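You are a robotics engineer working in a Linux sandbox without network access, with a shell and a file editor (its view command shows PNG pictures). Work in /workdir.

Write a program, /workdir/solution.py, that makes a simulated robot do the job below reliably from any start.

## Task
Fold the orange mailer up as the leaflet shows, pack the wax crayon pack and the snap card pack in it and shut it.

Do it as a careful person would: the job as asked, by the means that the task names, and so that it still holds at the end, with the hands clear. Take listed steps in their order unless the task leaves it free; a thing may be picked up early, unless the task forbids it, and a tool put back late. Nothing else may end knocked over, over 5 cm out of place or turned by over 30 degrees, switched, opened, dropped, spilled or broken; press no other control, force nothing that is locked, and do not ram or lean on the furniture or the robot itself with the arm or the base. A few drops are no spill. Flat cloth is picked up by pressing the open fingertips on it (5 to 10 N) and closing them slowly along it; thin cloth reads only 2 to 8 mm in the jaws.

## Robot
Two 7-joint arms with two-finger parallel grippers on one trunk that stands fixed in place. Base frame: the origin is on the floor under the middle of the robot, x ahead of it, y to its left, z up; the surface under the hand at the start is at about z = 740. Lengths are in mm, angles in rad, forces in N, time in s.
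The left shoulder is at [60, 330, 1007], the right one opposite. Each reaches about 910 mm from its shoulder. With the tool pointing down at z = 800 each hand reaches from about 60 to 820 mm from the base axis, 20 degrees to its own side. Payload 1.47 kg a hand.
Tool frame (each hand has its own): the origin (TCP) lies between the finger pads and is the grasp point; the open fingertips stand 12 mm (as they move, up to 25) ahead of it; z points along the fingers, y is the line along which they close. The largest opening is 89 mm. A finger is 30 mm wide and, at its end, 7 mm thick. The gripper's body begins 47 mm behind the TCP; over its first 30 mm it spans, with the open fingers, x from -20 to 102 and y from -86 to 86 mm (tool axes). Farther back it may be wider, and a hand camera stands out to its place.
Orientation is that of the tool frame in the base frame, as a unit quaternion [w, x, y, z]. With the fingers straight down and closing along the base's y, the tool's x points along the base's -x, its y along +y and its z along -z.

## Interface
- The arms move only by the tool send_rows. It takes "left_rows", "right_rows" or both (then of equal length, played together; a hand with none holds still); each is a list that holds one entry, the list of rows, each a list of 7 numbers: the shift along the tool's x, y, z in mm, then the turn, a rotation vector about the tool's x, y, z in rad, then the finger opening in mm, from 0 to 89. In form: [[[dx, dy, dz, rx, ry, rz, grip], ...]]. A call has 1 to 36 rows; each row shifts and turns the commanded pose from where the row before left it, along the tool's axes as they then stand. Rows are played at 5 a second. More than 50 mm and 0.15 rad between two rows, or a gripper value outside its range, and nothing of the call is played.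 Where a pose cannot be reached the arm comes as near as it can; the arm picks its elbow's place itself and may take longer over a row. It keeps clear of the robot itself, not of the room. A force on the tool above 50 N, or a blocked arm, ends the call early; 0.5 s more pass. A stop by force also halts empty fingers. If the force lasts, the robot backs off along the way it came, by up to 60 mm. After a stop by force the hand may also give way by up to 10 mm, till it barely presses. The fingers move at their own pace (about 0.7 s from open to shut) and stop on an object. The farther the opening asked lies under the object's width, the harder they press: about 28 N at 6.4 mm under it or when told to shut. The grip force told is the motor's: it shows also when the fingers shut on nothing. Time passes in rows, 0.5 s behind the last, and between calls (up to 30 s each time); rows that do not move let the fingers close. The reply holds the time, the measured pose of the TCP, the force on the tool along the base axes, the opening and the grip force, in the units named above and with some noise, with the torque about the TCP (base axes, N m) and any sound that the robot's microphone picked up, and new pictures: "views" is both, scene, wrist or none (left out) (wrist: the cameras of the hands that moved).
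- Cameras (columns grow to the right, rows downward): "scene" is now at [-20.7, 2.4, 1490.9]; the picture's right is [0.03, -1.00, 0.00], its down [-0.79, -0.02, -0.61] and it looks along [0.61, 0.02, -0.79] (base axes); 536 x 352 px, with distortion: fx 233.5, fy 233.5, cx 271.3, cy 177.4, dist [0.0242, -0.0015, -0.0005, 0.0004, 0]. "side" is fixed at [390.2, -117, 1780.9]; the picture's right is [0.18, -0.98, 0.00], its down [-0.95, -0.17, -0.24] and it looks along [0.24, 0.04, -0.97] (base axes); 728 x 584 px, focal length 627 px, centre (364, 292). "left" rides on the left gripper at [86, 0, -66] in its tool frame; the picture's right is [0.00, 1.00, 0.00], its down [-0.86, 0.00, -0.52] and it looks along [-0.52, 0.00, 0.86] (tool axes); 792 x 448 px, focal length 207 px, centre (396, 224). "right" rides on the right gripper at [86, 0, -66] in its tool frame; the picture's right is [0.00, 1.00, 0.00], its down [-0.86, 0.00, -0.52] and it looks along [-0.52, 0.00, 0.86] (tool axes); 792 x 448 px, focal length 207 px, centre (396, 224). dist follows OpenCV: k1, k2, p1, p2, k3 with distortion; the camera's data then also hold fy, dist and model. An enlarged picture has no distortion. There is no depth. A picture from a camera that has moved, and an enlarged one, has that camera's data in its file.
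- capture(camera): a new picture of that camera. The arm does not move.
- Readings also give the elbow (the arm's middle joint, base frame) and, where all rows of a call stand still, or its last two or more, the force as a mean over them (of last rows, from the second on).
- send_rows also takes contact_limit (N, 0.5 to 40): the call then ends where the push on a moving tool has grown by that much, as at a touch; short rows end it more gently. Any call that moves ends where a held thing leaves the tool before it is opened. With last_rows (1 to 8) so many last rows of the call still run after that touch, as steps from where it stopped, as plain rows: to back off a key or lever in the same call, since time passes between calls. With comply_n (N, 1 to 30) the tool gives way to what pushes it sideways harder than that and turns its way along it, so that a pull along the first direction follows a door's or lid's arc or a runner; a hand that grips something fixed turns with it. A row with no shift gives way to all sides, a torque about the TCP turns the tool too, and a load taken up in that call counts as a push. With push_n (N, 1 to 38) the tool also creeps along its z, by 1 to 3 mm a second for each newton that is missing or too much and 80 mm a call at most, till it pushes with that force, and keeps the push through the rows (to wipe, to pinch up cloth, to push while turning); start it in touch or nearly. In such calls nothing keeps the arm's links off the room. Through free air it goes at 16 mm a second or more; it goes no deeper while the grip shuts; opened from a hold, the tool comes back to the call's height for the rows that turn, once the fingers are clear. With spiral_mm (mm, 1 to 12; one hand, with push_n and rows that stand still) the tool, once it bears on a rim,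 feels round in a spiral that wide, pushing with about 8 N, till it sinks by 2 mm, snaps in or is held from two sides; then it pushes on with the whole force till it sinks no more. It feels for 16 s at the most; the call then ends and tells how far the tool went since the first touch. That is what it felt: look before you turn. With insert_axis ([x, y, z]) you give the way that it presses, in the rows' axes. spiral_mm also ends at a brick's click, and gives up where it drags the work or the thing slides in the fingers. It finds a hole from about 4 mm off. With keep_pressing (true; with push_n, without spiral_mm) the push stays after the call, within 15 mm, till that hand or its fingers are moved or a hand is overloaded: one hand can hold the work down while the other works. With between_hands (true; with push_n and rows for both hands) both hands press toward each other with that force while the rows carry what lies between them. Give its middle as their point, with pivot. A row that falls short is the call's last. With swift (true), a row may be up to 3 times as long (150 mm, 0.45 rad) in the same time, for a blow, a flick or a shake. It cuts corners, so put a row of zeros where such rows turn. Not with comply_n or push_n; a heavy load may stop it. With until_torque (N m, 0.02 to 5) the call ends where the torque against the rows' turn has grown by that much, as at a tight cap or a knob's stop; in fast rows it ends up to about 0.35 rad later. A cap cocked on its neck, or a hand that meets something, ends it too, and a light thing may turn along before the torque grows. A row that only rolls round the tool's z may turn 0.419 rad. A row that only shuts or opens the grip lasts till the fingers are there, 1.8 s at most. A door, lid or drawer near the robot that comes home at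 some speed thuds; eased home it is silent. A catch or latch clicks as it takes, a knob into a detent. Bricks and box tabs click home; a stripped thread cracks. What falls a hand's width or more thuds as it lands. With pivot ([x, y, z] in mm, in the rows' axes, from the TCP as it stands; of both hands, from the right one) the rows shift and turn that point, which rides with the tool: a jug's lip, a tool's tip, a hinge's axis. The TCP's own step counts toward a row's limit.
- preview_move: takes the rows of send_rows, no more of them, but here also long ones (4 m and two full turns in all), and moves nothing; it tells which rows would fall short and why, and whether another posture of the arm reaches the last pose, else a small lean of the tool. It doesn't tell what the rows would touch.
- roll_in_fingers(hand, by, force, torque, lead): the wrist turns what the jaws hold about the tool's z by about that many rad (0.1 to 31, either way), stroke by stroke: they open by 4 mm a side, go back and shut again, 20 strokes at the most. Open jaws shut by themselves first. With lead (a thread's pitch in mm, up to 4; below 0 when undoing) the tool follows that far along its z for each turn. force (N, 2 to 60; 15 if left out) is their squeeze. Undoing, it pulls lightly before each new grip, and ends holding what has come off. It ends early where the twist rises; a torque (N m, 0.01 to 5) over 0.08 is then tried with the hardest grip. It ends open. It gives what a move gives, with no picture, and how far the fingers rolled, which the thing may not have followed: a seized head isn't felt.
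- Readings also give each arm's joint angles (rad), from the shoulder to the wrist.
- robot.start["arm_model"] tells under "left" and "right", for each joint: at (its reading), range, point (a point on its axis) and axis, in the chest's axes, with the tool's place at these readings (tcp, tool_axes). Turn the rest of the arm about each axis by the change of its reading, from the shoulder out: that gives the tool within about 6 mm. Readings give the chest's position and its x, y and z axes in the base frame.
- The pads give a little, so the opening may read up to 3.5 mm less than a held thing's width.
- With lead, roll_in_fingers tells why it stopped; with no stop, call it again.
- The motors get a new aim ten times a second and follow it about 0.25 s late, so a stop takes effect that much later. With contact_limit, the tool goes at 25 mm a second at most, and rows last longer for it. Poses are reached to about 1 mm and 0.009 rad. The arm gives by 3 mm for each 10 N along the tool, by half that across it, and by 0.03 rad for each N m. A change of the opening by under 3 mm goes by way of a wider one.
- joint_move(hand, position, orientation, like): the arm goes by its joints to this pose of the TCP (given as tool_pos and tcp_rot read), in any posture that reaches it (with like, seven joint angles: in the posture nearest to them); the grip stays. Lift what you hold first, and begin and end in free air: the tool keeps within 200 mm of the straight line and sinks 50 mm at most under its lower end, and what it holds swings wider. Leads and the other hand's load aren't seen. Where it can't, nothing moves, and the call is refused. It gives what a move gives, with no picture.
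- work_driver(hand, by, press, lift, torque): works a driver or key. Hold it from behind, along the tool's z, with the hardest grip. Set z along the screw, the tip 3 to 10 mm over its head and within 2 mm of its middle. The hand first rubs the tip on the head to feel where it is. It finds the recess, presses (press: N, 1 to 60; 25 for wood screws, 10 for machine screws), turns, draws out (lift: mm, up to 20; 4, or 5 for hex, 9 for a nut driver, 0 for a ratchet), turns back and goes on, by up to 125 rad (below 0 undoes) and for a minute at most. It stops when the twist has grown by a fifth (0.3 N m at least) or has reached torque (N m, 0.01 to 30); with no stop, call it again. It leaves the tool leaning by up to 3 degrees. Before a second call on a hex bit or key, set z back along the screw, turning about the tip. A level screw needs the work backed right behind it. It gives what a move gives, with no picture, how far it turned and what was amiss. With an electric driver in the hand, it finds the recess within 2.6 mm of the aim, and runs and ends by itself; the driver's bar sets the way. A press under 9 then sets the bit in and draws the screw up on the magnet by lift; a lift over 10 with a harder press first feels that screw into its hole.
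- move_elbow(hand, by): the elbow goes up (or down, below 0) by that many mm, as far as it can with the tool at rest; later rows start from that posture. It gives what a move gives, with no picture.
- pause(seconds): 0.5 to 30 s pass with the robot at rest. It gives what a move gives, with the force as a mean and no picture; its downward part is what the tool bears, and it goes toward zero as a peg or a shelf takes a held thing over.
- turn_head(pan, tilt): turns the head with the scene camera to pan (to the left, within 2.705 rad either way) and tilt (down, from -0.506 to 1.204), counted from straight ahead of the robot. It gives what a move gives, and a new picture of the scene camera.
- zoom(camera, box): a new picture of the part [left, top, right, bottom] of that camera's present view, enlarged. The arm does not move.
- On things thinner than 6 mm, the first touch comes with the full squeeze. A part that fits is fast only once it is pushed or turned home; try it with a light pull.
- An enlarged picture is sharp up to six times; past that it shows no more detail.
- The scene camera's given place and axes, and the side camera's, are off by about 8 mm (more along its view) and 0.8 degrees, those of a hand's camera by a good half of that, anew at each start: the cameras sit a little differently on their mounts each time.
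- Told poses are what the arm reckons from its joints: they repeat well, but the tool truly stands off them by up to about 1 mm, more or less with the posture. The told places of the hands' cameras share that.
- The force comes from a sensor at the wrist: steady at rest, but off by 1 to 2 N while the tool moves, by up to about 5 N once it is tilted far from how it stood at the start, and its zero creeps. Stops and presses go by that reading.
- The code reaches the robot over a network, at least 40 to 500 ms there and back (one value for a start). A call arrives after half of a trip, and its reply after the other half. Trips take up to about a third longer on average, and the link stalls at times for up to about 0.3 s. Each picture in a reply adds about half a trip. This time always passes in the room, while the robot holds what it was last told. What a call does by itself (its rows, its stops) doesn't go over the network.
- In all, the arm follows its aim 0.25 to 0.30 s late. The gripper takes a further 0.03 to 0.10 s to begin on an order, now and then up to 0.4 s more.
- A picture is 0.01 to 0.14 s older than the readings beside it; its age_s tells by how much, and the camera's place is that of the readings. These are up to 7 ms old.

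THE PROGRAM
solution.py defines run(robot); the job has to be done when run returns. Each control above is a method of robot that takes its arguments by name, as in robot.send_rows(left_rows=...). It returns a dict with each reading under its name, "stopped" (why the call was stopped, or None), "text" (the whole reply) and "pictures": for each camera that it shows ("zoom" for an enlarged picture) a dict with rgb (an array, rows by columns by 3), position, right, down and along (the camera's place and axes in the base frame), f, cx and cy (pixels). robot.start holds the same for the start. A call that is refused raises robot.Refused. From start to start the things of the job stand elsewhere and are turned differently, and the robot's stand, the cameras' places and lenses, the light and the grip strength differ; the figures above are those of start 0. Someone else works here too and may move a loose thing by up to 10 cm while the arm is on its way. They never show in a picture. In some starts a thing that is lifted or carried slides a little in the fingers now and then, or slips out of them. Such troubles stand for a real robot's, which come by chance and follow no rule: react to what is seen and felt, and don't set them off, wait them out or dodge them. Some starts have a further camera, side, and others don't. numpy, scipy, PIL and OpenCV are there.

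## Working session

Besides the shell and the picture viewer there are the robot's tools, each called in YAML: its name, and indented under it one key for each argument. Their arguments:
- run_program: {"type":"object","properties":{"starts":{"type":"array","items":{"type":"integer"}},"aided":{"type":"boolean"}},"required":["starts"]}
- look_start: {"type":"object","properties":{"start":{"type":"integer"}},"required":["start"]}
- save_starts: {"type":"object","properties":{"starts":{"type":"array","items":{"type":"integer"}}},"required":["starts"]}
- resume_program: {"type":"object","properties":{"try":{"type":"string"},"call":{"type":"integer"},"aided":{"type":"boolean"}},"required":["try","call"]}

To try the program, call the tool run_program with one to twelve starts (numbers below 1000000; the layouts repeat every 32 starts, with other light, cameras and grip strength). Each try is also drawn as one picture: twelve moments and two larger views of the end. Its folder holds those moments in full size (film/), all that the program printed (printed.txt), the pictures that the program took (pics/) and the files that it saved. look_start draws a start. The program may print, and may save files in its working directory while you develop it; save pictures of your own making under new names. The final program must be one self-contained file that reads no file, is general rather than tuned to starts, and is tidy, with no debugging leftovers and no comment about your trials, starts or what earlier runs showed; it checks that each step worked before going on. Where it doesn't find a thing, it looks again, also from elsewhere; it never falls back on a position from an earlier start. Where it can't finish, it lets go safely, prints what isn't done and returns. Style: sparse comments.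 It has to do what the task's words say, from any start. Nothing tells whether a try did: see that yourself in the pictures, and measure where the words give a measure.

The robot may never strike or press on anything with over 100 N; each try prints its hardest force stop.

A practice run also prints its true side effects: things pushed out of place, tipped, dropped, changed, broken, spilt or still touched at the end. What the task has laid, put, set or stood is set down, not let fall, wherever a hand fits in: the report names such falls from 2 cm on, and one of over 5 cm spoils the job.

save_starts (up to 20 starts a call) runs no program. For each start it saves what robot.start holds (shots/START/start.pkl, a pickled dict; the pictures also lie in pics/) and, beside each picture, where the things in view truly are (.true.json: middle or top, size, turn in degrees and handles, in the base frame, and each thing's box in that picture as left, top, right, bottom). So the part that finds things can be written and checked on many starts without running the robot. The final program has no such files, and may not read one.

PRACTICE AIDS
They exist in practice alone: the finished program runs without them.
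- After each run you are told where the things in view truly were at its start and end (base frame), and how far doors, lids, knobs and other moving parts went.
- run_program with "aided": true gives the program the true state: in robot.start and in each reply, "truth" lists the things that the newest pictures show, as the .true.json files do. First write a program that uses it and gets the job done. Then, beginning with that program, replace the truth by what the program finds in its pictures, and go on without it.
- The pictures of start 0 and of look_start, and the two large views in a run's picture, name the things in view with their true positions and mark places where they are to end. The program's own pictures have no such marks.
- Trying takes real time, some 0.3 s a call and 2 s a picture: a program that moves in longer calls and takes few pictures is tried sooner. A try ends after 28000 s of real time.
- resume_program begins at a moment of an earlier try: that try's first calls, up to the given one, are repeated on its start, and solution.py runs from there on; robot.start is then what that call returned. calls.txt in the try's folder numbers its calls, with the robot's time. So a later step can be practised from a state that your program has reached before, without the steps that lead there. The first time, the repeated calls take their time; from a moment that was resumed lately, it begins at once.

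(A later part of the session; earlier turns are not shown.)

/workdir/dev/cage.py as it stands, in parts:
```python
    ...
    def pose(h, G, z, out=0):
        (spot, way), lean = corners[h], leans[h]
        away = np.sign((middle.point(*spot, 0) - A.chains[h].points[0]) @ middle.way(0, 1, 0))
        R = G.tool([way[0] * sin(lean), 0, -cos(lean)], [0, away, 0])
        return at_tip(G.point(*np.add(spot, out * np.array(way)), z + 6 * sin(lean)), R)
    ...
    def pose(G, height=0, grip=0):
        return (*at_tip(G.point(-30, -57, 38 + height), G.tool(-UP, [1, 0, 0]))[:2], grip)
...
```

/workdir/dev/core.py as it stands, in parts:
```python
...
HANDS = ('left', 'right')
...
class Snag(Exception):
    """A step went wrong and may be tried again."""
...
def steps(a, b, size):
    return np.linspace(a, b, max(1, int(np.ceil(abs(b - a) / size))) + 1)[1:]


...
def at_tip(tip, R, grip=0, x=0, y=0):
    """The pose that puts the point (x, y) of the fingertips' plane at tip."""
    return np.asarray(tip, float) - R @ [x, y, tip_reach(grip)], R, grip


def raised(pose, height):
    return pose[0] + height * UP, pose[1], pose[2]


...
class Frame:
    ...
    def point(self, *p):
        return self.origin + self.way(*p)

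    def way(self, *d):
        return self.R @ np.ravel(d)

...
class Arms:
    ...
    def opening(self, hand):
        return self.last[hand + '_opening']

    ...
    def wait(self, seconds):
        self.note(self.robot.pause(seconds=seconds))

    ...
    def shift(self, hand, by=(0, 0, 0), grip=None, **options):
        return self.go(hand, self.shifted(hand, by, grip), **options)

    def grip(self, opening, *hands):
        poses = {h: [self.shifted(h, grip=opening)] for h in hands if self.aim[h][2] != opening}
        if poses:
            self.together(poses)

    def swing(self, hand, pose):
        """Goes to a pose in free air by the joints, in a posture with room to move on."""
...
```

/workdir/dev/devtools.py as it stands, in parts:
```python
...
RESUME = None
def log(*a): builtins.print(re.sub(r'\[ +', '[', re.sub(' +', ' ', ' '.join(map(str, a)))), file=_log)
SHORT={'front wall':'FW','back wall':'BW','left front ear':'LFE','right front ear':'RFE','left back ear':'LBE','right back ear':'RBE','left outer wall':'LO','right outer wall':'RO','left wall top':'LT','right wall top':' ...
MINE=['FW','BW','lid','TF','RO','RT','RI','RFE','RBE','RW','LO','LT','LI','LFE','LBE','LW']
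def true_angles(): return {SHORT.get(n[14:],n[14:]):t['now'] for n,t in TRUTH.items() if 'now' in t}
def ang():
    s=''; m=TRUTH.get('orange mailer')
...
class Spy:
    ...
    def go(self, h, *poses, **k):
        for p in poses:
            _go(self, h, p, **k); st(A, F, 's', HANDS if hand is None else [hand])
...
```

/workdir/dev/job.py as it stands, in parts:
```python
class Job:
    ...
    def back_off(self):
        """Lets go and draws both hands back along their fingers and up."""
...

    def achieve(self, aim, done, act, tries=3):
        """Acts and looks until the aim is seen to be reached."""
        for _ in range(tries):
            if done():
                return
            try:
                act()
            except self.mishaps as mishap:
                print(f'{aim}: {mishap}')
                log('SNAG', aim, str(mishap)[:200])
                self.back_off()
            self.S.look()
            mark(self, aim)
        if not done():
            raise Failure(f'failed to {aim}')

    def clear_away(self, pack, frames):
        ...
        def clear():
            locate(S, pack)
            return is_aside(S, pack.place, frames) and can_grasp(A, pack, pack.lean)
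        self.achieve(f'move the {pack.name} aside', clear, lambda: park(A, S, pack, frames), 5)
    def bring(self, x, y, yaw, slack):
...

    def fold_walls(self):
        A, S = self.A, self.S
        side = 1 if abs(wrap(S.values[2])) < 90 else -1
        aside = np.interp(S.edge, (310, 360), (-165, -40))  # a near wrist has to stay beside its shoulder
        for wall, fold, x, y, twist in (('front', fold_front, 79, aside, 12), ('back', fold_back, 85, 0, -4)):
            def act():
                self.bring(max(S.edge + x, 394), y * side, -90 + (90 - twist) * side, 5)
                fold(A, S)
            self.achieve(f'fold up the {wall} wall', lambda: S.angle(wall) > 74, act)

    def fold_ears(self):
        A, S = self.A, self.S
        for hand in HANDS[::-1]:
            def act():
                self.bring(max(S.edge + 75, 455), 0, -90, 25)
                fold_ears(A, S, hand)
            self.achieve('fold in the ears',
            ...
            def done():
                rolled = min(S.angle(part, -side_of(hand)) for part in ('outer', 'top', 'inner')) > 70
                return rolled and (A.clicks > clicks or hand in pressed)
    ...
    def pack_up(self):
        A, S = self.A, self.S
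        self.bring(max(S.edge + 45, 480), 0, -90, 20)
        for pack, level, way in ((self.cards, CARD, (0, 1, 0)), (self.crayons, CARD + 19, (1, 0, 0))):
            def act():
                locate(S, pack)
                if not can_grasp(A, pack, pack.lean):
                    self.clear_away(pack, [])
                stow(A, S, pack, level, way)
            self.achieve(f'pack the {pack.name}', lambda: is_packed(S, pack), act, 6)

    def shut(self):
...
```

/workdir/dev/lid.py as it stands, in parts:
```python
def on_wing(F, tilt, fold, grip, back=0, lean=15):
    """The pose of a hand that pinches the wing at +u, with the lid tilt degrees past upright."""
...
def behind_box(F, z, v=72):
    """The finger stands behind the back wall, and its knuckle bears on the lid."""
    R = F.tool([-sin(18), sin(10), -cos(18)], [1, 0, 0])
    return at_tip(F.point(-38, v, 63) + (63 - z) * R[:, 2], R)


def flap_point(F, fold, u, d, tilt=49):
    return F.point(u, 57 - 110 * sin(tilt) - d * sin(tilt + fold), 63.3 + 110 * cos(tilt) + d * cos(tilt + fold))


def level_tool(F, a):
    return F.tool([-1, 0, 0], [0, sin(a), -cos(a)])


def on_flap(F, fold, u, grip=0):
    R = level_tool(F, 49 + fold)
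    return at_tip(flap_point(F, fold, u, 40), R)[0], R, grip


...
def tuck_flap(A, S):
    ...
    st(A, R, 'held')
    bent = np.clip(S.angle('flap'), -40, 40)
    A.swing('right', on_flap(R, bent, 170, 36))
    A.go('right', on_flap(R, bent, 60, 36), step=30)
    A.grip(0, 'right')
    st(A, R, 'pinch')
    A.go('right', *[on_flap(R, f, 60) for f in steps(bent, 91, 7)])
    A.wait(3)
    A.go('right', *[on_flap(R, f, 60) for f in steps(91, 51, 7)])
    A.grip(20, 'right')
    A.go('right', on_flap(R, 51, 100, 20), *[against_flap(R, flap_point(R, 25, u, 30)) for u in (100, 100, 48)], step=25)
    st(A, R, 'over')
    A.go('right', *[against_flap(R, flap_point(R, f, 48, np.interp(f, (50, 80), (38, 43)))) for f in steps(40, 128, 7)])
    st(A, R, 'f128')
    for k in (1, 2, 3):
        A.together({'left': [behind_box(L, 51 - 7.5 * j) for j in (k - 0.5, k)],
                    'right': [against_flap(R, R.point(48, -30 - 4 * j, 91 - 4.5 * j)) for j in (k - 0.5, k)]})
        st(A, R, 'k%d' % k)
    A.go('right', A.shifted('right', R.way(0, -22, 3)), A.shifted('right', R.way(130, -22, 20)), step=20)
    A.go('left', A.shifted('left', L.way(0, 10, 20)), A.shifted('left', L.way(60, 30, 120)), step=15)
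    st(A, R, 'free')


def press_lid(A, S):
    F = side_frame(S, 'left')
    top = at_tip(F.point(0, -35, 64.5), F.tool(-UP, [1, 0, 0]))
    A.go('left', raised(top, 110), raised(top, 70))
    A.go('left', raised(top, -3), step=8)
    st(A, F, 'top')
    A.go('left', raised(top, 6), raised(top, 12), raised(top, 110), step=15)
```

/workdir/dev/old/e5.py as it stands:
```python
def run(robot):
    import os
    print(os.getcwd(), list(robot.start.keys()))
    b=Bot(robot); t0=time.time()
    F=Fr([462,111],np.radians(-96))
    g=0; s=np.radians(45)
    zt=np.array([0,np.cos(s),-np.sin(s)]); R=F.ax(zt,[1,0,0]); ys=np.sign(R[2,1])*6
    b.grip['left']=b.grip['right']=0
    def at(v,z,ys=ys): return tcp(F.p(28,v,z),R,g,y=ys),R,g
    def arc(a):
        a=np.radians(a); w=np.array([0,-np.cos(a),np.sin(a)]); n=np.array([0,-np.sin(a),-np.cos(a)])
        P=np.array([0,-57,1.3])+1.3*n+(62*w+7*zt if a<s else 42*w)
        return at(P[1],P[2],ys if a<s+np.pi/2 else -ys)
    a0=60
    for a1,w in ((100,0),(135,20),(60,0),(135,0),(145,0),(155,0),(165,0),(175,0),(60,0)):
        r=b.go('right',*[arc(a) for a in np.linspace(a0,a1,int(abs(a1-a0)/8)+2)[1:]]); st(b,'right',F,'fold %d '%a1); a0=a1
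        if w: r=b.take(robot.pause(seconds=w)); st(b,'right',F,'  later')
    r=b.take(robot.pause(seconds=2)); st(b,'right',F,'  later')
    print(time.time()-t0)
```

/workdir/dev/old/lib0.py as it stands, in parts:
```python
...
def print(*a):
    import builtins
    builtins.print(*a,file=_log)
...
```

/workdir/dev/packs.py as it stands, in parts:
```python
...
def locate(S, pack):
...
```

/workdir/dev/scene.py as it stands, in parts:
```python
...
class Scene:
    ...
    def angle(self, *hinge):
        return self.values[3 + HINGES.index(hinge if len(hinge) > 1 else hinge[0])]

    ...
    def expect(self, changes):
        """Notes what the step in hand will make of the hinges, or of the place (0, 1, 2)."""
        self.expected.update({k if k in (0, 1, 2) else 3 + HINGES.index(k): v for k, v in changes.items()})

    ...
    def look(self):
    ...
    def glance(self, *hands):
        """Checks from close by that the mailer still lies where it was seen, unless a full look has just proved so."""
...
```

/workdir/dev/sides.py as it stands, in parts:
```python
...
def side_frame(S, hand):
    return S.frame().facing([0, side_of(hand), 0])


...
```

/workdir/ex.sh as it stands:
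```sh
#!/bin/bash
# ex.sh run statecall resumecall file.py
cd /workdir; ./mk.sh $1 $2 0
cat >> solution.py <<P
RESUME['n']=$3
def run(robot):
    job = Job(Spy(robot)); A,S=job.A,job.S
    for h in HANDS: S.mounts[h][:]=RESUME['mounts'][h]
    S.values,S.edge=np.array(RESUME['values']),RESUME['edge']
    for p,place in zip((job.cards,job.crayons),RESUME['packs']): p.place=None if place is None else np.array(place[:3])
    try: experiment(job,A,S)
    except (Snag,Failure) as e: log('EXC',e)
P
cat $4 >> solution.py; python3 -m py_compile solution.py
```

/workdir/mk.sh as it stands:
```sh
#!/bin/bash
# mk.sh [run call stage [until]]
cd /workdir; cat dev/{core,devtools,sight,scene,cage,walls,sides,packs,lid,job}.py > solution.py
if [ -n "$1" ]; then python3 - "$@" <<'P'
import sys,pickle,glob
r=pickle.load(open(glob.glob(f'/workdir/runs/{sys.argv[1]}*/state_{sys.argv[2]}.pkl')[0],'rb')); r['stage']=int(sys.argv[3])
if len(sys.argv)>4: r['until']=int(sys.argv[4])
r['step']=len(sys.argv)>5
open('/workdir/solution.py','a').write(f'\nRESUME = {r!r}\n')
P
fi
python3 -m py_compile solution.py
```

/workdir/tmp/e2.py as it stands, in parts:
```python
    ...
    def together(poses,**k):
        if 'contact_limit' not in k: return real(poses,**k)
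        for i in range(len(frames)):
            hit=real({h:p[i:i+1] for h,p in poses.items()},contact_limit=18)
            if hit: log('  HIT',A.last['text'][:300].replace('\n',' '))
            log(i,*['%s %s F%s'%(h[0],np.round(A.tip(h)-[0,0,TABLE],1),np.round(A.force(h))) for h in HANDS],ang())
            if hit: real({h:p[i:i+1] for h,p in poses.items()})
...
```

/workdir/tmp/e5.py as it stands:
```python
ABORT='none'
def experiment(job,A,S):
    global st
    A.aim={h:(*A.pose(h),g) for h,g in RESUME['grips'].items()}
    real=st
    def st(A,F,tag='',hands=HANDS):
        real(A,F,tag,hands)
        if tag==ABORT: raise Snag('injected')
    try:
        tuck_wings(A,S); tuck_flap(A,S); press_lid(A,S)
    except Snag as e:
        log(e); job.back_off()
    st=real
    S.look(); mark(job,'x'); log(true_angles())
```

resume_program:
  try: "062_start18"
  call: 305
  aided: true

```text
start 18: the program ran to its end; ended at 538 s after 26 calls; force stops 0; side effects: none; picture: runs/063_start18/film.png
truly, at the start (base frame, mm): orange mailer middle [539.0, 10.0, 741.0], turned -146.0 degrees; wax crayon pack middle [543.0, 315.0, 749.0], turned -140.0 degrees; orange mailer inside top [541.0, 6.0, 743.0], turned -146.0 degrees; snap card pack middle [558.0, -324.0, 749.0], turned -45.0 degrees; orange mailer left front ear middle [587.0, 145.0, 741.0], turned to -0.0 degrees (shut 90.0, open 0.0); orange mailer left inner wall middle [701.0, 117.0, 741.0], turned to 0.0 degrees (shut 90.0, open 0.0); orange mailer left wall top middle [672.0, 98.0, 741.0], turned to 0.0 degrees (shut 90.0, open 0.0); orange mailer left outer wall middle [643.0, 79.0, 741.0], turned to -0.0 degrees (shut 90.0, open 0.0); orange mailer front wall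 middle [491.0, 83.0, 741.0], turned to 0.0 degrees (shut 90.0, open 0.0); orange mailer right back ear middle [491.0, -126.0, 741.0], turned to 0.0 degrees (shut 90.0, open 0.0); orange mailer right inner wall middle [377.0, -98.0, 741.0], turned to 0.0 degrees (shut 90.0, open 0.0); orange mailer right wall top middle [406.0, -79.0, 741.0], turned to 0.0 degrees (shut 90.0, open 0.0); orange mailer right lid wing middle [548.0, -194.0, 741.0], turned to 0.0 degrees (shut 90.0, open 0.0); orange mailer right outer wall middle [435.0, -59.0, 741.0], turned to -0.0 degrees (shut 90.0, open 0.0); orange mailer left back ear middle [683.0, 1.0, 741.0], turned to 0.0 degrees (shut 90.0, open 0.0); orange mailer back wall middle [588.0, -64.0, 741.0], turned to -0.0 degrees (shut 90.0, open 0.0)
truly, at the end (base frame, mm): orange mailer middle [475.0, -8.0, 741.0], turned -84.0 degrees; wax crayon pack middle [472.0, -5.0, 771.0], turned 95.0 degrees; orange mailer inside top [479.0, -8.0, 743.0], turned -84.0 degrees; snap card pack middle [475.0, -9.0, 752.0], turned 5.0 degrees; orange mailer right lid wing middle [515.0, -102.0, 857.0], turned to 49.4 degrees (shut 90.0, open 0.0); orange mailer left lid wing middle [495.0, 91.0, 856.0], turned to 50.7 degrees (shut 90.0, open 0.0); orange mailer right wall top middle [484.0, -98.0, 804.0], turned to 92.8 degrees (shut 90.0, open 0.0); orange mailer left wall top middle [466.0, 82.0, 804.0], turned to 91.3 degrees (shut 90.0, open 0.0); orange mailer right outer wall middle [484.0, -101.0, 773.0], turned to 89.6 degrees (shut 90.0, open 0.0); orange mailer right back ear middle [515.0, -95.0, 771.0], turned to 89.5 degrees (shut 90.0, open 0.0); orange mailer right inner wall middle [483.0, -94.0, 773.0], turned to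 86.5 degrees (shut 90.0, open 0.0); orange mailer tuck flap middle [510.0, -5.0, 941.0], turned to -0.1 degrees (shut 90.0, open 0.0); orange mailer right front ear middle [452.0, -101.0, 772.0], turned to 89.5 degrees (shut 90.0, open 0.0); orange mailer left back ear middle [497.0, 85.0, 771.0], turned to 89.5 degrees (shut 90.0, open 0.0); orange mailer left outer wall middle [465.0, 85.0, 773.0], turned to 89.6 degrees (shut 90.0, open 0.0); orange mailer left inner wall middle [466.0, 78.0, 773.0], turned to 88.0 degrees (shut 90.0, open 0.0)
truly, parts that move: orange mailer left front ear turns from 90 (shut) to 0 (open) degrees: -0 at the start, -0 to 91.1 on the way, 89.5 at the end; orange mailer left inner wall turns from 90 (shut) to 0 (open) degrees: 0 at the start, 0 to 108.9 on the way, 88 at the end; orange mailer left wall top turns from 90 (shut) to 0 (open) degrees: 0 at the start, 0 to 99.2 on the way, 91.3 at the end; orange mailer left outer wall turns from 90 (shut) to 0 (open) degrees: -0 at the start, -0 to 90.4 on the way, 89.6 at the end; orange mailer front wall turns from 90 (shut) to 0 (open) degrees: 0 at the start, 0 to 89.7 on the way, 89.7 at the end; orange mailer right back ear turns from 90 (shut) to 0 (open) degrees: 0 at the start, 0 to 90.1 on the way, 89.5 at the end; orange mailer right inner wall turns from 90 (shut) to 0 (open) degrees: 0 at the start, 0 to 108.6 on the way, 86.5 at the end; orange mailer right wall top turns from 90 (shut) to 0 (open) degrees: 0 at the start, 0 to 99.1 on the way, 92.8 at the end
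```

```bash
cd /workdir; cut -c1-300 runs/$(ls runs | tail -1)/log.txt; sed -i "s/^ABORT=.*/ABORT='f128'/" tmp/e5.py; ./ex.sh 062_start18 305 305 tmp/e5.py
```

```text
 glance [-2.7 -0. -0. ] 0.000
pinch c312 L[-104 103 105] F[0 -1 2] o3.2 R[104 103 105] F[0 0 1] o3.2 | 482,0,742 y-90 t0 | BW=89 LBE=90 LFE=90 LI=88 LO=90 LT=91 RBE=90 RFE=90 RI=86 RO=90 RT=93 lid=-48
upright c319 L[-110 58 129] F[0 0 0] o2.7 R[111 57 129] F[0 0 0] o2.7 | 482,0,742 y-90 t0 | lid=0
folded c320 L[-80 29 129] F[0 -1 0] o3.2 R[81 28 130] F[1 0 0] o3.2 | 483,1,742 y-90 t0 | LW=93 RW=92
lowered c321 L[-82 -10 87] F[0 -1 2] o3.2 R[82 -11 87] F[0 1 0] o3.2 | 483,1,742 y-90 t0 | LW=90 RW=90 lid=47
injected
 search 0.341
 look [473.7 -9.6 -84.2] 0.000 err [-1.3 -1.6 -0.2] RO=95(90) LW=45(51)
MARK x call 331 t=538 475,-8,741 y-84 t0 | FW=90 LW=51 RW=49 lid=8
{'LW': 50.7, 'RW': 49.4, 'LT': 91.3, 'RT': 92.8, 'LO': 89.6, 'RO': 89.6, 'LBE': 89.5, 'RBE': 89.5, 'LI': 88.0, 'RI': 86.5, 'LFE': 89.5, 'RFE': 89.5, 'TF': -0.1, 'lid': 8.2, 'BW': 90.4, 'FW': 89.7}
```

resume_program:
  try: "062_start18"
  call: 305
  aided: true

```text
start 18: the program ran to its end; ended at 571 s after 42 calls; force stops 0; side effects: none; picture: runs/064_start18/film.png
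truly, at the start (base frame, mm): orange mailer middle [539.0, 10.0, 741.0], turned -146.0 degrees; wax crayon pack middle [543.0, 315.0, 749.0], turned -140.0 degrees; orange mailer inside top [541.0, 6.0, 743.0], turned -146.0 degrees; snap card pack middle [558.0, -324.0, 749.0], turned -45.0 degrees; orange mailer left front ear middle [587.0, 145.0, 741.0], turned to -0.0 degrees (shut 90.0, open 0.0); orange mailer left inner wall middle [701.0, 117.0, 741.0], turned to 0.0 degrees (shut 90.0, open 0.0); orange mailer left wall top middle [672.0, 98.0, 741.0], turned to 0.0 degrees (shut 90.0, open 0.0); orange mailer left outer wall middle [643.0, 79.0, 741.0], turned to -0.0 degrees (shut 90.0, open 0.0); orange mailer front wall middle [491.0, 83.0, 741.0], turned to 0.0 degrees (shut 90.0, open 0.0); orange mailer right back ear middle [491.0, -126.0, 741.0], turned to 0.0 degrees (shut 90.0, open 0.0); orange mailer right inner wall middle [377.0, -98.0, 741.0], turned to 0.0 degrees (shut 90.0, open 0.0); orange mailer right wall top middle [406.0, -79.0, 741.0], turned to 0.0 degrees (shut 90.0, open 0.0); orange mailer right lid wing middle [548.0, -194.0, 741.0], turned to 0.0 degrees (shut 90.0, open 0.0); orange mailer right outer wall middle [435.0, -59.0, 741.0], turned to -0.0 degrees (shut 90.0, open 0.0); orange mailer left back ear middle [683.0, 1.0, 741.0], turned to 0.0 degrees (shut 90.0, open 0.0); orange mailer back wall middle [588.0, -64.0, 741.0], turned to -0.0 degrees (shut 90.0, open 0.0)
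truly, at the end (base frame, mm): orange mailer middle [505.0, 5.0, 741.0], turned -76.0 degrees; wax crayon pack middle [502.0, 6.0, 771.0], turned 103.0 degrees; orange mailer inside top [509.0, 5.0, 743.0], turned -76.0 degrees; snap card pack middle [506.0, 3.0, 752.0], turned 13.0 degrees; orange mailer left lid wing middle [506.0, 105.0, 854.0], turned to 49.9 degrees (shut 90.0, open 0.0); orange mailer right lid wing middle [552.0, -84.0, 853.0], turned to 51.1 degrees (shut 90.0, open 0.0); orange mailer left wall top middle [484.0, 92.0, 804.0], turned to 91.4 degrees (shut 90.0, open 0.0); orange mailer right wall top middle [527.0, -83.0, 804.0], turned to 92.9 degrees (shut 90.0, open 0.0); orange mailer left outer wall middle [483.0, 95.0, 773.0], turned to 89.6 degrees (shut 90.0, open 0.0); orange mailer right outer wall middle [527.0, -86.0, 773.0], turned to 89.6 degrees (shut 90.0, open 0.0); orange mailer left inner wall middle [485.0, 88.0, 773.0], turned to 88.0 degrees (shut 90.0, open 0.0); orange mailer tuck flap middle [506.0, 5.0, 917.0], turned to 61.9 degrees (shut 90.0, open 0.0); orange mailer right inner wall middle [526.0, -79.0, 773.0], turned to 86.5 degrees (shut 90.0, open 0.0); orange mailer lid middle [546.0, 14.0, 858.0], turned to 13.9 degrees (shut 90.0, open 0.0); orange mailer back wall middle [560.0, 18.0, 773.0], turned to 90.7 degrees (shut 90.0, open 0.0); orange mailer front wall middle [450.0, -9.0, 773.0], turned to 89.7 degrees (shut 90.0, open 0.0)
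truly, parts that move: orange mailer left front ear turns from 90 (shut) to 0 (open) degrees: -0 at the start, -0 to -0 on the way, -0 at the end; orange mailer left inner wall turns from 90 (shut) to 0 (open) degrees: 0 at the start, 0 to 88 on the way, 88 at the end; orange mailer left wall top turns from 90 (shut) to 0 (open) degrees: 0 at the start, 0 to 91.4 on the way, 91.4 at the end; orange mailer left outer wall turns from 90 (shut) to 0 (open) degrees: -0 at the start, -0 to 89.6 on the way, 89.6 at the end; orange mailer front wall turns from 90 (shut) to 0 (open) degrees: 0 at the start, 0 to 89.7 on the way, 89.7 at the end; orange mailer right back ear turns from 90 (shut) to 0 (open) degrees: 0 at the start, 0 to 0 on the way, 0 at the end; orange mailer right inner wall turns from 90 (shut) to 0 (open) degrees: 0 at the start, 0 to 86.5 on the way, 86.5 at the end; orange mailer right wall top turns from 90 (shut) to 0 (open) degrees: 0 at the start, 0 to 92.9 on the way, 92.9 at the end
```

```bash
cd /workdir; cut -c1-300 runs/$(ls runs | tail -1)/log.txt | tail -7; sed -i "s/^ABORT=.*/ABORT='none'/" tmp/e5.py; ./ex.sh 062_start18 305 305 tmp/e5.py; sed -i 's/for f in steps(40, 128, 7)/for f in steps(40, 60, 7)/; s/R.point(48, -30 - 4 \* j, 91 - 4.5 \* j)/R.point(48, -90, 125)/' solution.py
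```

```text
over c338 L[41 74 52] F[1 1 3] R[48 -73 154] F[0 0 -1] | 481,0,741 y-90 t0 | TF=50
f128 c339 L[41 75 52] F[0 3 1] R[48 -48 103] F[0 -4 1] | 484,1,741 y-89 t0 | TF=122 lid=52
injected
 search 0.332
 look [504.5 4.5 -76. ] 0.000 err [-0.5 -0.5 0. ] RO=95(90) RFE=90(nan) RBE=90(nan) RW=87(51) LFE=91(nan) LBE=90(nan)
MARK x call 347 t=571 505,5,741 y-76 t0 | LW=50 RW=51 TF=62 lid=14
{'LW': 49.9, 'RW': 51.1, 'LT': 91.4, 'RT': 92.9, 'LO': 89.6, 'RO': 89.6, 'LI': 88.0, 'RI': 86.5, 'lid': 13.9, 'TF': 61.9, 'BW': 90.7, 'FW': 89.7}
```

resume_program:
  try: "062_start18"
  call: 305
  aided: true

```text
start 18: the program ran to its end; ended at 580 s after 46 calls; force stops 0; side effects: none; picture: runs/065_start18/film.png
truly, at the start (base frame, mm): orange mailer middle [539.0, 10.0, 741.0], turned -146.0 degrees; wax crayon pack middle [543.0, 315.0, 749.0], turned -140.0 degrees; orange mailer inside top [541.0, 6.0, 743.0], turned -146.0 degrees; snap card pack middle [558.0, -324.0, 749.0], turned -45.0 degrees; orange mailer left front ear middle [587.0, 145.0, 741.0], turned to -0.0 degrees (shut 90.0, open 0.0); orange mailer left inner wall middle [701.0, 117.0, 741.0], turned to 0.0 degrees (shut 90.0, open 0.0); orange mailer left wall top middle [672.0, 98.0, 741.0], turned to 0.0 degrees (shut 90.0, open 0.0); orange mailer left outer wall middle [643.0, 79.0, 741.0], turned to -0.0 degrees (shut 90.0, open 0.0); orange mailer front wall middle [491.0, 83.0, 741.0], turned to 0.0 degrees (shut 90.0, open 0.0); orange mailer right back ear middle [491.0, -126.0, 741.0], turned to 0.0 degrees (shut 90.0, open 0.0); orange mailer right inner wall middle [377.0, -98.0, 741.0], turned to 0.0 degrees (shut 90.0, open 0.0); orange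 mailer right wall top middle [406.0, -79.0, 741.0], turned to 0.0 degrees (shut 90.0, open 0.0); orange mailer right lid wing middle [548.0, -194.0, 741.0], turned to 0.0 degrees (shut 90.0, open 0.0); orange mailer right outer wall middle [435.0, -59.0, 741.0], turned to -0.0 degrees (shut 90.0, open 0.0); orange mailer left back ear middle [683.0, 1.0, 741.0], turned to 0.0 degrees (shut 90.0, open 0.0); orange mailer back wall middle [588.0, -64.0, 741.0], turned to -0.0 degrees (shut 90.0, open 0.0)
truly, at the end (base frame, mm): orange mailer middle [517.0, -2.0, 741.0], turned -90.0 degrees; wax crayon pack middle [511.0, 1.0, 771.0], turned 89.0 degrees; orange mailer inside top [521.0, -2.0, 743.0], turned -90.0 degrees; snap card pack middle [513.0, -3.0, 752.0], turned -1.0 degrees; orange mailer right wall top middle [516.0, -93.0, 804.0], turned to 92.8 degrees (shut 90.0, open 0.0); orange mailer right lid wing middle [512.0, -85.0, 812.0], turned to 88.3 degrees (shut 90.0, open 0.0); orange mailer left wall top middle [517.0, 88.0, 804.0], turned to 91.3 degrees (shut 90.0, open 0.0); orange mailer left lid wing middle [513.0, 80.0, 813.0], turned to 88.3 degrees (shut 90.0, open 0.0); orange mailer right outer wall middle [516.0, -96.0, 773.0], turned to 89.6 degrees (shut 90.0, open 0.0); orange mailer left outer wall middle [517.0, 91.0, 773.0], turned to 89.6 degrees (shut 90.0, open 0.0); orange mailer left inner wall middle [517.0, 84.0, 773.0], turned to 88.0 degrees (shut 90.0, open 0.0); orange mailer tuck flap middle [451.0, -2.0, 851.0], turned to 48.9 degrees (shut 90.0, open 0.0); orange mailer lid middle [525.0, -2.0, 832.0], turned to 58.5 degrees (shut 90.0, open 0.0); orange mailer front wall middle [460.0, -2.0, 773.0], turned to 89.7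 degrees (shut 90.0, open 0.0); orange mailer back wall middle [572.0, -3.0, 773.0], turned to 91.0 degrees (shut 90.0, open 0.0)
truly, parts that move: orange mailer left front ear turns from 90 (shut) to 0 (open) degrees: -0 at the start, -0 to -0 on the way, -0 at the end; orange mailer left inner wall turns from 90 (shut) to 0 (open) degrees: 0 at the start, 0 to 88 on the way, 88 at the end; orange mailer left wall top turns from 90 (shut) to 0 (open) degrees: 0 at the start, 0 to 91.4 on the way, 91.3 at the end; orange mailer left outer wall turns from 90 (shut) to 0 (open) degrees: -0 at the start, -0 to 89.6 on the way, 89.6 at the end; orange mailer front wall turns from 90 (shut) to 0 (open) degrees: 0 at the start, 0 to 89.7 on the way, 89.7 at the end; orange mailer right back ear turns from 90 (shut) to 0 (open) degrees: 0 at the start, 0 to 0 on the way, 0 at the end; orange mailer right inner wall turns from 90 (shut) to 0 (open) degrees: 0 at the start, 0 to 86.5 on the way, 86.5 at the end; orange mailer right wall top turns from 90 (shut) to 0 (open) degrees: 0 at the start, 0 to 92.9 on the way, 92.8 at the end
```

```bash
cd /workdir; cut -c1-300 runs/$(ls runs | tail -1)/log.txt | tail -12
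```

```text
pinch c333 L[42 74 53] F[1 0 3] R[59 -57 162] F[-2 -1 -1] o3.2 | 479,1,741 y-91 t0 | 
over c338 L[42 74 52] F[1 1 2] R[48 -72 155] F[0 0 0] | 481,0,741 y-91 t0 | TF=49
f128 c339 L[42 73 52] F[0 0 1] R[48 -82 134] F[0 0 1] | 481,0,741 y-91 t0 | TF=58 lid=50
k1 c340 L[44 77 48] F[0 1 4] e3 R[48 -108 136] F[0 0 -1] | 481,0,741 y-91 t0 | TF=49
k2 c341 L[46 77 41] F[-1 0 6] e3 R[48 -107 136] F[0 0 -1] | 481,0,741 y-91 t0 | lid=58
k3 c342 L[49 79 36] F[-2 0 7] e5 R[48 -107 136] F[0 0 -1] | 481,0,741 y-91 t0 | lid=63
free c344 L[-11 108 152] F[0 0 0] R[178 -130 156] F[0 -1 -1] | 481,0,741 y-91 t0 | lid=42
top c346 L[0 -35 63] F[0 -1 4] R[-178 -130 156] F[0 0 -1] | 516,-2,741 y-90 t0 | lid=86
 search 0.202
 look [515.9 -2.4 -90.3] 0.000 err [-1.1 -0.4 -0.3] FW=98(90) RFE=93(nan) RBE=90(nan) LO=96(90) LFE=91(nan) LBE=90(nan) LW=94(88)
MARK x call 351 t=580 517,-2,741 y-90 t0 | lid=58
{'LW': 88.3, 'RW': 88.3, 'LT': 91.3, 'RT': 92.8, 'LO': 89.6, 'RO': 89.6, 'LI': 88.0, 'RI': 86.5, 'lid': 58.5, 'TF': 48.9, 'BW': 91.0, 'FW': 89.7}
```

```bash
cd /workdir && python3 - <<'P'
def sub(f,a,b):
    s=open(f).read(); assert s.count(a)==1,(f,a,s.count(a)); open(f,'w').write(s.replace(a,b))
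s=open('dev/lid.py').read()
a=s.index('def on_flap'); b=s.index("    A.go('right', *[on_flap(R, f, 60) for f in steps(91, 51, 7)])")
s=s[:a]+'''def on_flap(F, fold, u, grip=0, tilt=49):
    R = level_tool(F, tilt + fold)
    return at_tip(flap_point(F, fold, u, 40, tilt), R)[0], R, grip


def against_flap(F, point):
    return at_tip(point + F.way(0, -18, 10.5), level_tool(F, 100))


def lid_tilt(S):
    return S.angle('back') + S.angle('lid') - 90


def tuck_wings(A, S):
    """Both hands fold the wings and lower the lid until the wings are between the side walls."""
    sides = {h: side_frame(S, h) for h in HANDS}
    tilt, fold, lean = lid_tilt(S), 0, np.interp(S.values[0], (500, 560), (70, 80))
    if min(S.angle('wing', 1), S.angle('wing', -1)) > 25:
        fold, lean = 50, 15  # folded before and sprung back
    A.grip(44, *HANDS)
    for h in HANDS:
        A.swing(h, on_wing(sides[h], tilt, fold, 44, 80, lean))
    S.glance(*HANDS)
    A.together({h: [on_wing(sides[h], tilt, fold, 44, 0, lean)] for h in HANDS}, step=30)
    A.grip(0, *HANDS)
    st(A, sides['right'], 'pinch')
    if min(map(A.opening, HANDS)) < 1.2:
        raise Snag('the fingers missed a wing')
    S.expect({'lid': 91, 'flap': 88, ('wing', 1): 89, ('wing', -1): 89})
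    A.together({h: [on_wing(sides[h], t, fold, 0, 0, lean) for t in steps(tilt, 0, 6)] for h in HANDS})
    for h in HANDS if lean > 15 else ():
        A.grip(16, h)
        A.go(h, *[on_wing(sides[h], 0, 0, 16, 0, a) for a in steps(lean, 15, 8)])
        A.grip(0, h)
    st(A, sides['right'], 'upright')
    A.together({h: [on_wing(sides[h], 0, w, 0) for w in steps(fold, 93, 6)] for h in HANDS})
    st(A, sides['right'], 'folded')
    A.together({h: [on_wing(sides[h], t, np.interp(t, (20, 40), (93, 90)), 0) for t in steps(0, 48, 4)] for h in HANDS})
    st(A, sides['right'], 'lowered')
    let_go_of_wing(A, sides['left'], 'left', 0)
    prop_lid(A, sides['left'])
    A.grip(14, 'right')
    A.go('left', behind_box(sides['left'], 51), step=3)
    let_go_of_wing(A, sides['right'], 'right', 36)
    st(A, sides['right'], 'held')


def let_go_of_wing(A, F, hand, grip):
    A.grip(14, hand)
    A.go(hand, on_wing(F, 48, 90, 14, 45), step=15)
    A.shift(hand, F.way(130, 0, 70), grip)


def prop_lid(A, F):
    A.grip(0, 'left')
    A.swing('left', raised(behind_box(F, 60, 110), 110))
    A.go('left', behind_box(F, 68, 82), behind_box(F, 60, 73), behind_box(F, 56), behind_box(F, 54))


def tuck_flap(A, S, tilt):
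    """The left hand keeps the lid down while the right one folds the flap and leads it behind the front wall."""
    L, R = (side_frame(S, h) for h in HANDS)
    bent = np.clip(S.angle('flap'), -40, 80)
    S.expect({'lid': 91, 'flap': 88})
    A.grip(36, 'right')
    A.swing('right', on_flap(R, bent, 170, 36, tilt))
    A.go('right', on_flap(R, bent, 60, 36, tilt), step=30)
    A.grip(0, 'right')
    st(A, R, 'pinch')
    if A.opening('right') < 1.2:
        raise Snag('the fingers missed the flap')
    A.go('right', *[on_flap(R, f, 60) for f in steps(bent, 91, 7)])
    A.wait(3)
'''+s[b:]
open('dev/lid.py','w').write(s)
sub('dev/job.py','''        def act():
            tuck_wings(A, S)
            tuck_flap(A, S)
            press_lid(A, S)
        self.achieve('shut the lid', lambda: S.angle('lid') > 84, act, 1)
''','''        def act():
            if lid_tilt(S) < 30:
                self.bring_to_bench()
                tuck_wings(A, S)
                tuck_flap(A, S, 49)
            elif lid_tilt(S) < 68:
                prop_lid(A, side_frame(S, 'left'))
                tuck_flap(A, S, lid_tilt(S))
            press_lid(A, S)
        self.achieve('shut the lid', lambda: S.angle('lid') > 84, act, 4)
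''')
sub('dev/job.py','''        self.bring(max(S.edge + 45, 480), 0, -90, 20)
        for pack''','''        self.bring_to_bench()
        for pack''')
sub('dev/job.py','''                locate(S, pack)
                if not can_grasp''','''                self.bring_to_bench()
                locate(S, pack)
                if not can_grasp''')
sub('dev/job.py','''    def fold_walls(self):''','''    def bring_to_bench(self):
        self.bring(max(self.S.edge + 45, 480), 0, -90, 20)

    def fold_walls(self):''')
sub('dev/job.py','''    def achieve(self, aim, done, act, tries=3):
        """Acts and looks until the aim is seen to be reached."""
        for _ in range(tries):
            if done():
                return
            try:
                act()
            except self.mishaps as mishap:
                print(f'{aim}: {mishap}')
                log('SNAG', aim, str(mishap)[:200])
                self.back_off()
            self.S.look()
''','''    def attempt(self, aim, act):
        try:
            act()
        except self.mishaps as mishap:
            print(f'{aim}: {mishap}')
            log('SNAG', aim, str(mishap)[:200])
            self.back_off()
            return False
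        return True

    def achieve(self, aim, done, act, tries=4):
        """Acts and looks until the aim is seen to be reached."""
        for _ in range(tries):
            if done():
                return
            self.attempt(aim, act)
            if not self.attempt(aim, self.S.look):
                self.S.look()
''')
P
cat > tmp/e5.py <<'P'
def experiment(job,A,S):
    global st, against_flap
    A.aim={h:(*A.pose(h),g) for h,g in RESUME['grips'].items()}
    real, af, todo = st, against_flap, ['lowered']
    def st(A,F,tag='',hands=HANDS):
        global against_flap
        real(A,F,tag,hands)
        if tag in todo:
            todo.clear(); against_flap=lambda F,p: af(F,F.point(48,-90,125)); raise Snag('injected')
        if tag=='top': against_flap=af
    job.shut(); log(true_angles())
P
./ex.sh 062_start18 305 305 tmp/e5.py
```

```text
(no output)
```

resume_program:
  try: "062_start18"
  call: 305
  aided: true

```text
start 18: the program ran to its end; ended at 706 s after 121 calls; force stops 0; side effects: none; picture: runs/066_start18/film.png
truly, at the start (base frame, mm): orange mailer middle [539.0, 10.0, 741.0], turned -146.0 degrees; wax crayon pack middle [543.0, 315.0, 749.0], turned -140.0 degrees; orange mailer inside top [541.0, 6.0, 743.0], turned -146.0 degrees; snap card pack middle [558.0, -324.0, 749.0], turned -45.0 degrees; orange mailer left front ear middle [587.0, 145.0, 741.0], turned to -0.0 degrees (shut 90.0, open 0.0); orange mailer left inner wall middle [701.0, 117.0, 741.0], turned to 0.0 degrees (shut 90.0, open 0.0); orange mailer left wall top middle [672.0, 98.0, 741.0], turned to 0.0 degrees (shut 90.0, open 0.0); orange mailer left outer wall middle [643.0, 79.0, 741.0], turned to -0.0 degrees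 (shut 90.0, open 0.0); orange mailer front wall middle [491.0, 83.0, 741.0], turned to 0.0 degrees (shut 90.0, open 0.0); orange mailer right back ear middle [491.0, -126.0, 741.0], turned to 0.0 degrees (shut 90.0, open 0.0); orange mailer right inner wall middle [377.0, -98.0, 741.0], turned to 0.0 degrees (shut 90.0, open 0.0); orange mailer right wall top middle [406.0, -79.0, 741.0], turned to 0.0 degrees (shut 90.0, open 0.0); orange mailer right lid wing middle [548.0, -194.0, 741.0], turned to 0.0 degrees (shut 90.0, open 0.0); orange mailer right outer wall middle [435.0, -59.0, 741.0], turned to -0.0 degrees (shut 90.0, open 0.0); orange mailer left back ear middle [683.0, 1.0, 741.0], turned to 0.0 degrees (shut 90.0, open 0.0); orange mailer back wall middle [588.0, -64.0, 741.0], turned to -0.0 degrees (shut 90.0, open 0.0)
truly, at the end (base frame, mm): orange mailer middle [515.0, -3.0, 741.0], turned -88.0 degrees; wax crayon pack middle [506.0, -8.0, 771.0], turned 91.0 degrees; orange mailer inside top [519.0, -2.0, 743.0], turned -88.0 degrees; snap card pack middle [508.0, -10.0, 752.0], turned 2.0 degrees; orange mailer right wall top middle [517.0, -93.0, 804.0], turned to 92.7 degrees (shut 90.0, open 0.0); orange mailer left wall top middle [512.0, 88.0, 804.0], turned to 91.2 degrees (shut 90.0, open 0.0); orange mailer right outer wall middle [517.0, -96.0, 773.0], turned to 89.6 degrees (shut 90.0, open 0.0); orange mailer right lid wing middle [518.0, -85.0, 780.0], turned to 89.0 degrees (shut 90.0, open 0.0); orange mailer left outer wall middle [512.0, 91.0, 773.0], turned to 89.6 degrees (shut 90.0, open 0.0); orange mailer right inner wall middle [517.0, -89.0, 773.0], turned to 86.7 degrees (shut 90.0, open 0.0); orange mailer left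 lid wing middle [513.0, 80.0, 780.0], turned to 89.0 degrees (shut 90.0, open 0.0); orange mailer left inner wall middle [512.0, 84.0, 773.0], turned to 88.1 degrees (shut 90.0, open 0.0); orange mailer lid middle [515.0, -3.0, 803.0], turned to 90.5 degrees (shut 90.0, open 0.0); orange mailer back wall middle [570.0, -1.0, 773.0], turned to 91.2 degrees (shut 90.0, open 0.0); orange mailer tuck flap middle [461.0, -4.0, 773.0], turned to 89.1 degrees (shut 90.0, open 0.0); orange mailer front wall middle [458.0, -4.0, 773.0], turned to 89.1 degrees (shut 90.0, open 0.0)
truly, parts that move: orange mailer left front ear turns from 90 (shut) to 0 (open) degrees: -0 at the start, -0 to 89.5 on the way, 89.5 at the end; orange mailer left inner wall turns from 90 (shut) to 0 (open) degrees: 0 at the start, 0 to 88.1 on the way, 88.1 at the end; orange mailer left wall top turns from 90 (shut) to 0 (open) degrees: 0 at the start, 0 to 91.4 on the way, 91.2 at the end; orange mailer left outer wall turns from 90 (shut) to 0 (open) degrees: -0 at the start, -0 to 89.6 on the way, 89.6 at the end; orange mailer front wall turns from 90 (shut) to 0 (open) degrees: 0 at the start, 0 to 89.9 on the way, 89.1 at the end; orange mailer right back ear turns from 90 (shut) to 0 (open) degrees: 0 at the start, 0 to 0 on the way, 0 at the end; orange mailer right inner wall turns from 90 (shut) to 0 (open) degrees: 0 at the start, 0 to 86.7 on the way, 86.7 at the end; orange mailer right wall top turns from 90 (shut) to 0 (open) degrees: 0 at the start, 0 to 92.9 on the way, 92.7 at the end
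shut the lid: injected
slide the mailer into place: the mailer has been moved
slide the mailer into place: the mailer has been moved
```

```bash
cd /workdir; cut -c1-200 runs/$(ls runs | tail -1)/log.txt | tail -n +6
```

```text
SNAG shut the lid injected
 search 0.342
 look [474.6 -6.4 -85.4] 0.000 err [-1.4 -0.4 -0.4] RFE=90(nan) RBE=90(nan) LFE=91(nan) LBE=90(nan)
MARK shut the lid call 331 t=538 476,-6,741 y-85 t0 | LW=51 RW=49 lid=8
JUMP 333 orange mailer [476.0, -6.0, 741.0] [472.0, 69.0, 741.0]
JUMP 333 snap card pack [476.0, -7.0, 752.0] [473.0, 65.0, 752.0]
JUMP 333 wax crayon pack [473.0, -3.0, 771.0] [470.0, 67.0, 771.0]
 glance [15.6 11.5 10.7] 0.616
SNAG slide the mailer into place the mailer has been moved
 search 0.117
 look [471.3 68.4 -74.4] 0.000 err [-0.7 -0.6 0.6] RBE=90(nan) LFE=91(nan) LBE=90(nan)
MARK slide the mailer into place call 341 t=554 472,69,741 y-75 t0 | RFE=90
JUMP 342 orange mailer [472.0, 69.0, 741.0] [470.0, 115.0, 741.0]
JUMP 342 snap card pack [473.0, 65.0, 752.0] [473.0, 107.0, 752.0]
JUMP 342 wax crayon pack [470.0, 67.0, 771.0] [470.0, 109.0, 771.0]
 glance [12. 14.7 5.6] 0.242
SNAG slide the mailer into place the mailer has been moved
 look [469.2 113.9 -68.7] 0.000 err [-0.8 -1.1 0.3] RBE=90(nan) LFE=91(nan) LBE=90(nan)
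MARK slide the mailer into place call 350 t=569 470,115,741 y-69 t0 | 
 glance [1.3 2.9 -0.9] 0.002
pinch c355 R[-30 -57 38] F[0 0 0] o2.7 | 470,115,742 y-69 t0 | LFE=90
 look [479.5 -0.5 -90.1] 0.000 err [-0.5 -0.5 -0.1] RBE=90(nan) LBE=90(nan)
MARK slide the mailer into place call 362 t=586 480,0,741 y-90 t0 | lid=-4
 glance [-0. 1.1 0.2] 0.000
pinch c369 L[-101 38 130] F[1 0 0] o2.7 R[101 38 130] F[-1 0 0] o2.7 | 480,0,742 y-90 t0 | 
upright c370 L[-101 34 129] F[1 0 0] o2.7 R[100 35 129] F[-1 0 0] o2.7 | 480,-1,742 y-90 t0 | lid=-1
folded c371 L[-80 28 129] F[2 0 1] o3.2 R[80 28 129] F[-2 0 0] o3.2 | 480,-1,742 y-90 t0 | LW=92 RW=93
lowered c372 L[-82 -11 87] F[2 0 3] o3.2 R[82 -11 86] F[-2 0 0] o3.2 | 480,0,742 y-90 t0 | LW=90 RW=90 lid=47
held c381 L[41 74 53] F[0 0 4] R[213 -52 177] F[0 0 -1] o35.9 | 479,-1,741 y-90 t0 | 
pinch c384 L[41 74 53] F[0 0 2] R[60 -57 162] F[0 -1 0] o2.7 | 475,0,741 y-91 t0 | 
over c389 L[41 74 52] F[1 0 3] R[48 -108 135] F[0 0 0] | 478,0,741 y-90 t0 | TF=49
f128 c390 L[41 74 52] F[1 -1 2] R[48 -108 135] F[0 0 0] | 478,0,741 y-90 t0 | 
k1 c391 L[43 76 46] F[-1 0 5] R[48 -108 135] F[0 0 -1] | 478,0,741 y-90 t0 | lid=52
k2 c392 L[45 77 41] F[-1 0 7] e4 R[48 -108 135] F[0 0 0] | 478,0,741 y-90 t0 | lid=57
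k3 c393 L[47 79 34] F[-1 -1 6] e4 R[48 -108 135] F[0 0 0] | 478,0,741 y-90 t0 | lid=65
free c395 L[-12 107 151] F[1 -1 0] R[178 -130 156] F[0 0 -1] | 478,-1,741 y-91 t0 | lid=42
top c397 L[0 -35 63] F[0 -2 4] R[-178 -130 156] F[0 0 0] | 512,-2,741 y-90 t0 | lid=86
 search 0.205
 look [511.6 -2.1 -89.9] 0.000 err [-0.4 -0.1 0.1] FW=98(90) RBE=90(nan) RW=79(88) LBE=90(nan) LW=82(88)
MARK shut the lid call 402 t=657 512,-2,741 y-90 t0 | lid=58
pinch c408 L[41 73 55] F[0 -1 1] R[60 -76 107] F[0 0 0] o3.2 | 512,-2,741 y-90 t0 | 
over c413 L[41 73 55] F[1 0 1] R[48 -72 154] F[0 0 0] | 512,-1,741 y-90 t0 | lid=49
f128 c414 L[40 75 55] F[0 3 1] R[48 -47 103] F[0 -5 1] | 514,-1,741 y-89 t0 | TF=123 lid=52
k1 c415 L[44 77 49] F[-1 3 5] e5 R[48 -52 96] F[0 -3 0] | 515,-2,741 y-88 t0 | TF=115
k2 c416 L[46 78 44] F[-1 1 8] e7 R[48 -57 91] F[0 -3 -1] | 515,-2,741 y-88 t0 | TF=111 lid=57
k3 c417 L[48 80 38] F[-2 1 10] e8 R[49 -60 87] F[0 -3 -1] | 515,-2,741 y-88 t0 | TF=106 lid=63
free c419 L[-12 108 152] F[1 -1 1] R[178 -82 108] F[0 0 0] | 515,-3,741 y-88 t0 | 
top c421 L[0 -35 63] F[0 -2 3] R[-178 -82 108] F[0 0 0] | 515,-3,741 y-88 t0 | TF=89 lid=90
 look [513.6 -2.2 -88.4] 0.000 err [-1.4 0.8 -0.4] FW=98(89) RBE=90(nan) RW=79(89) LBE=90(nan) LW=82(89)
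MARK shut the lid call 426 t=706 515,-3,741 y-88 t0 | 
{'LW': 89.0, 'RW': 89.0, 'LT': 91.2, 'RT': 92.7, 'LO': 89.6, 'RO': 89.6, 'LI': 88.1, 'RI': 86.7, 'lid': 90.5, 'TF': 89.1, 'BW': 91.2, 'FW': 89.1, 'RFE': 89.5, 'LFE': 89.5}
```

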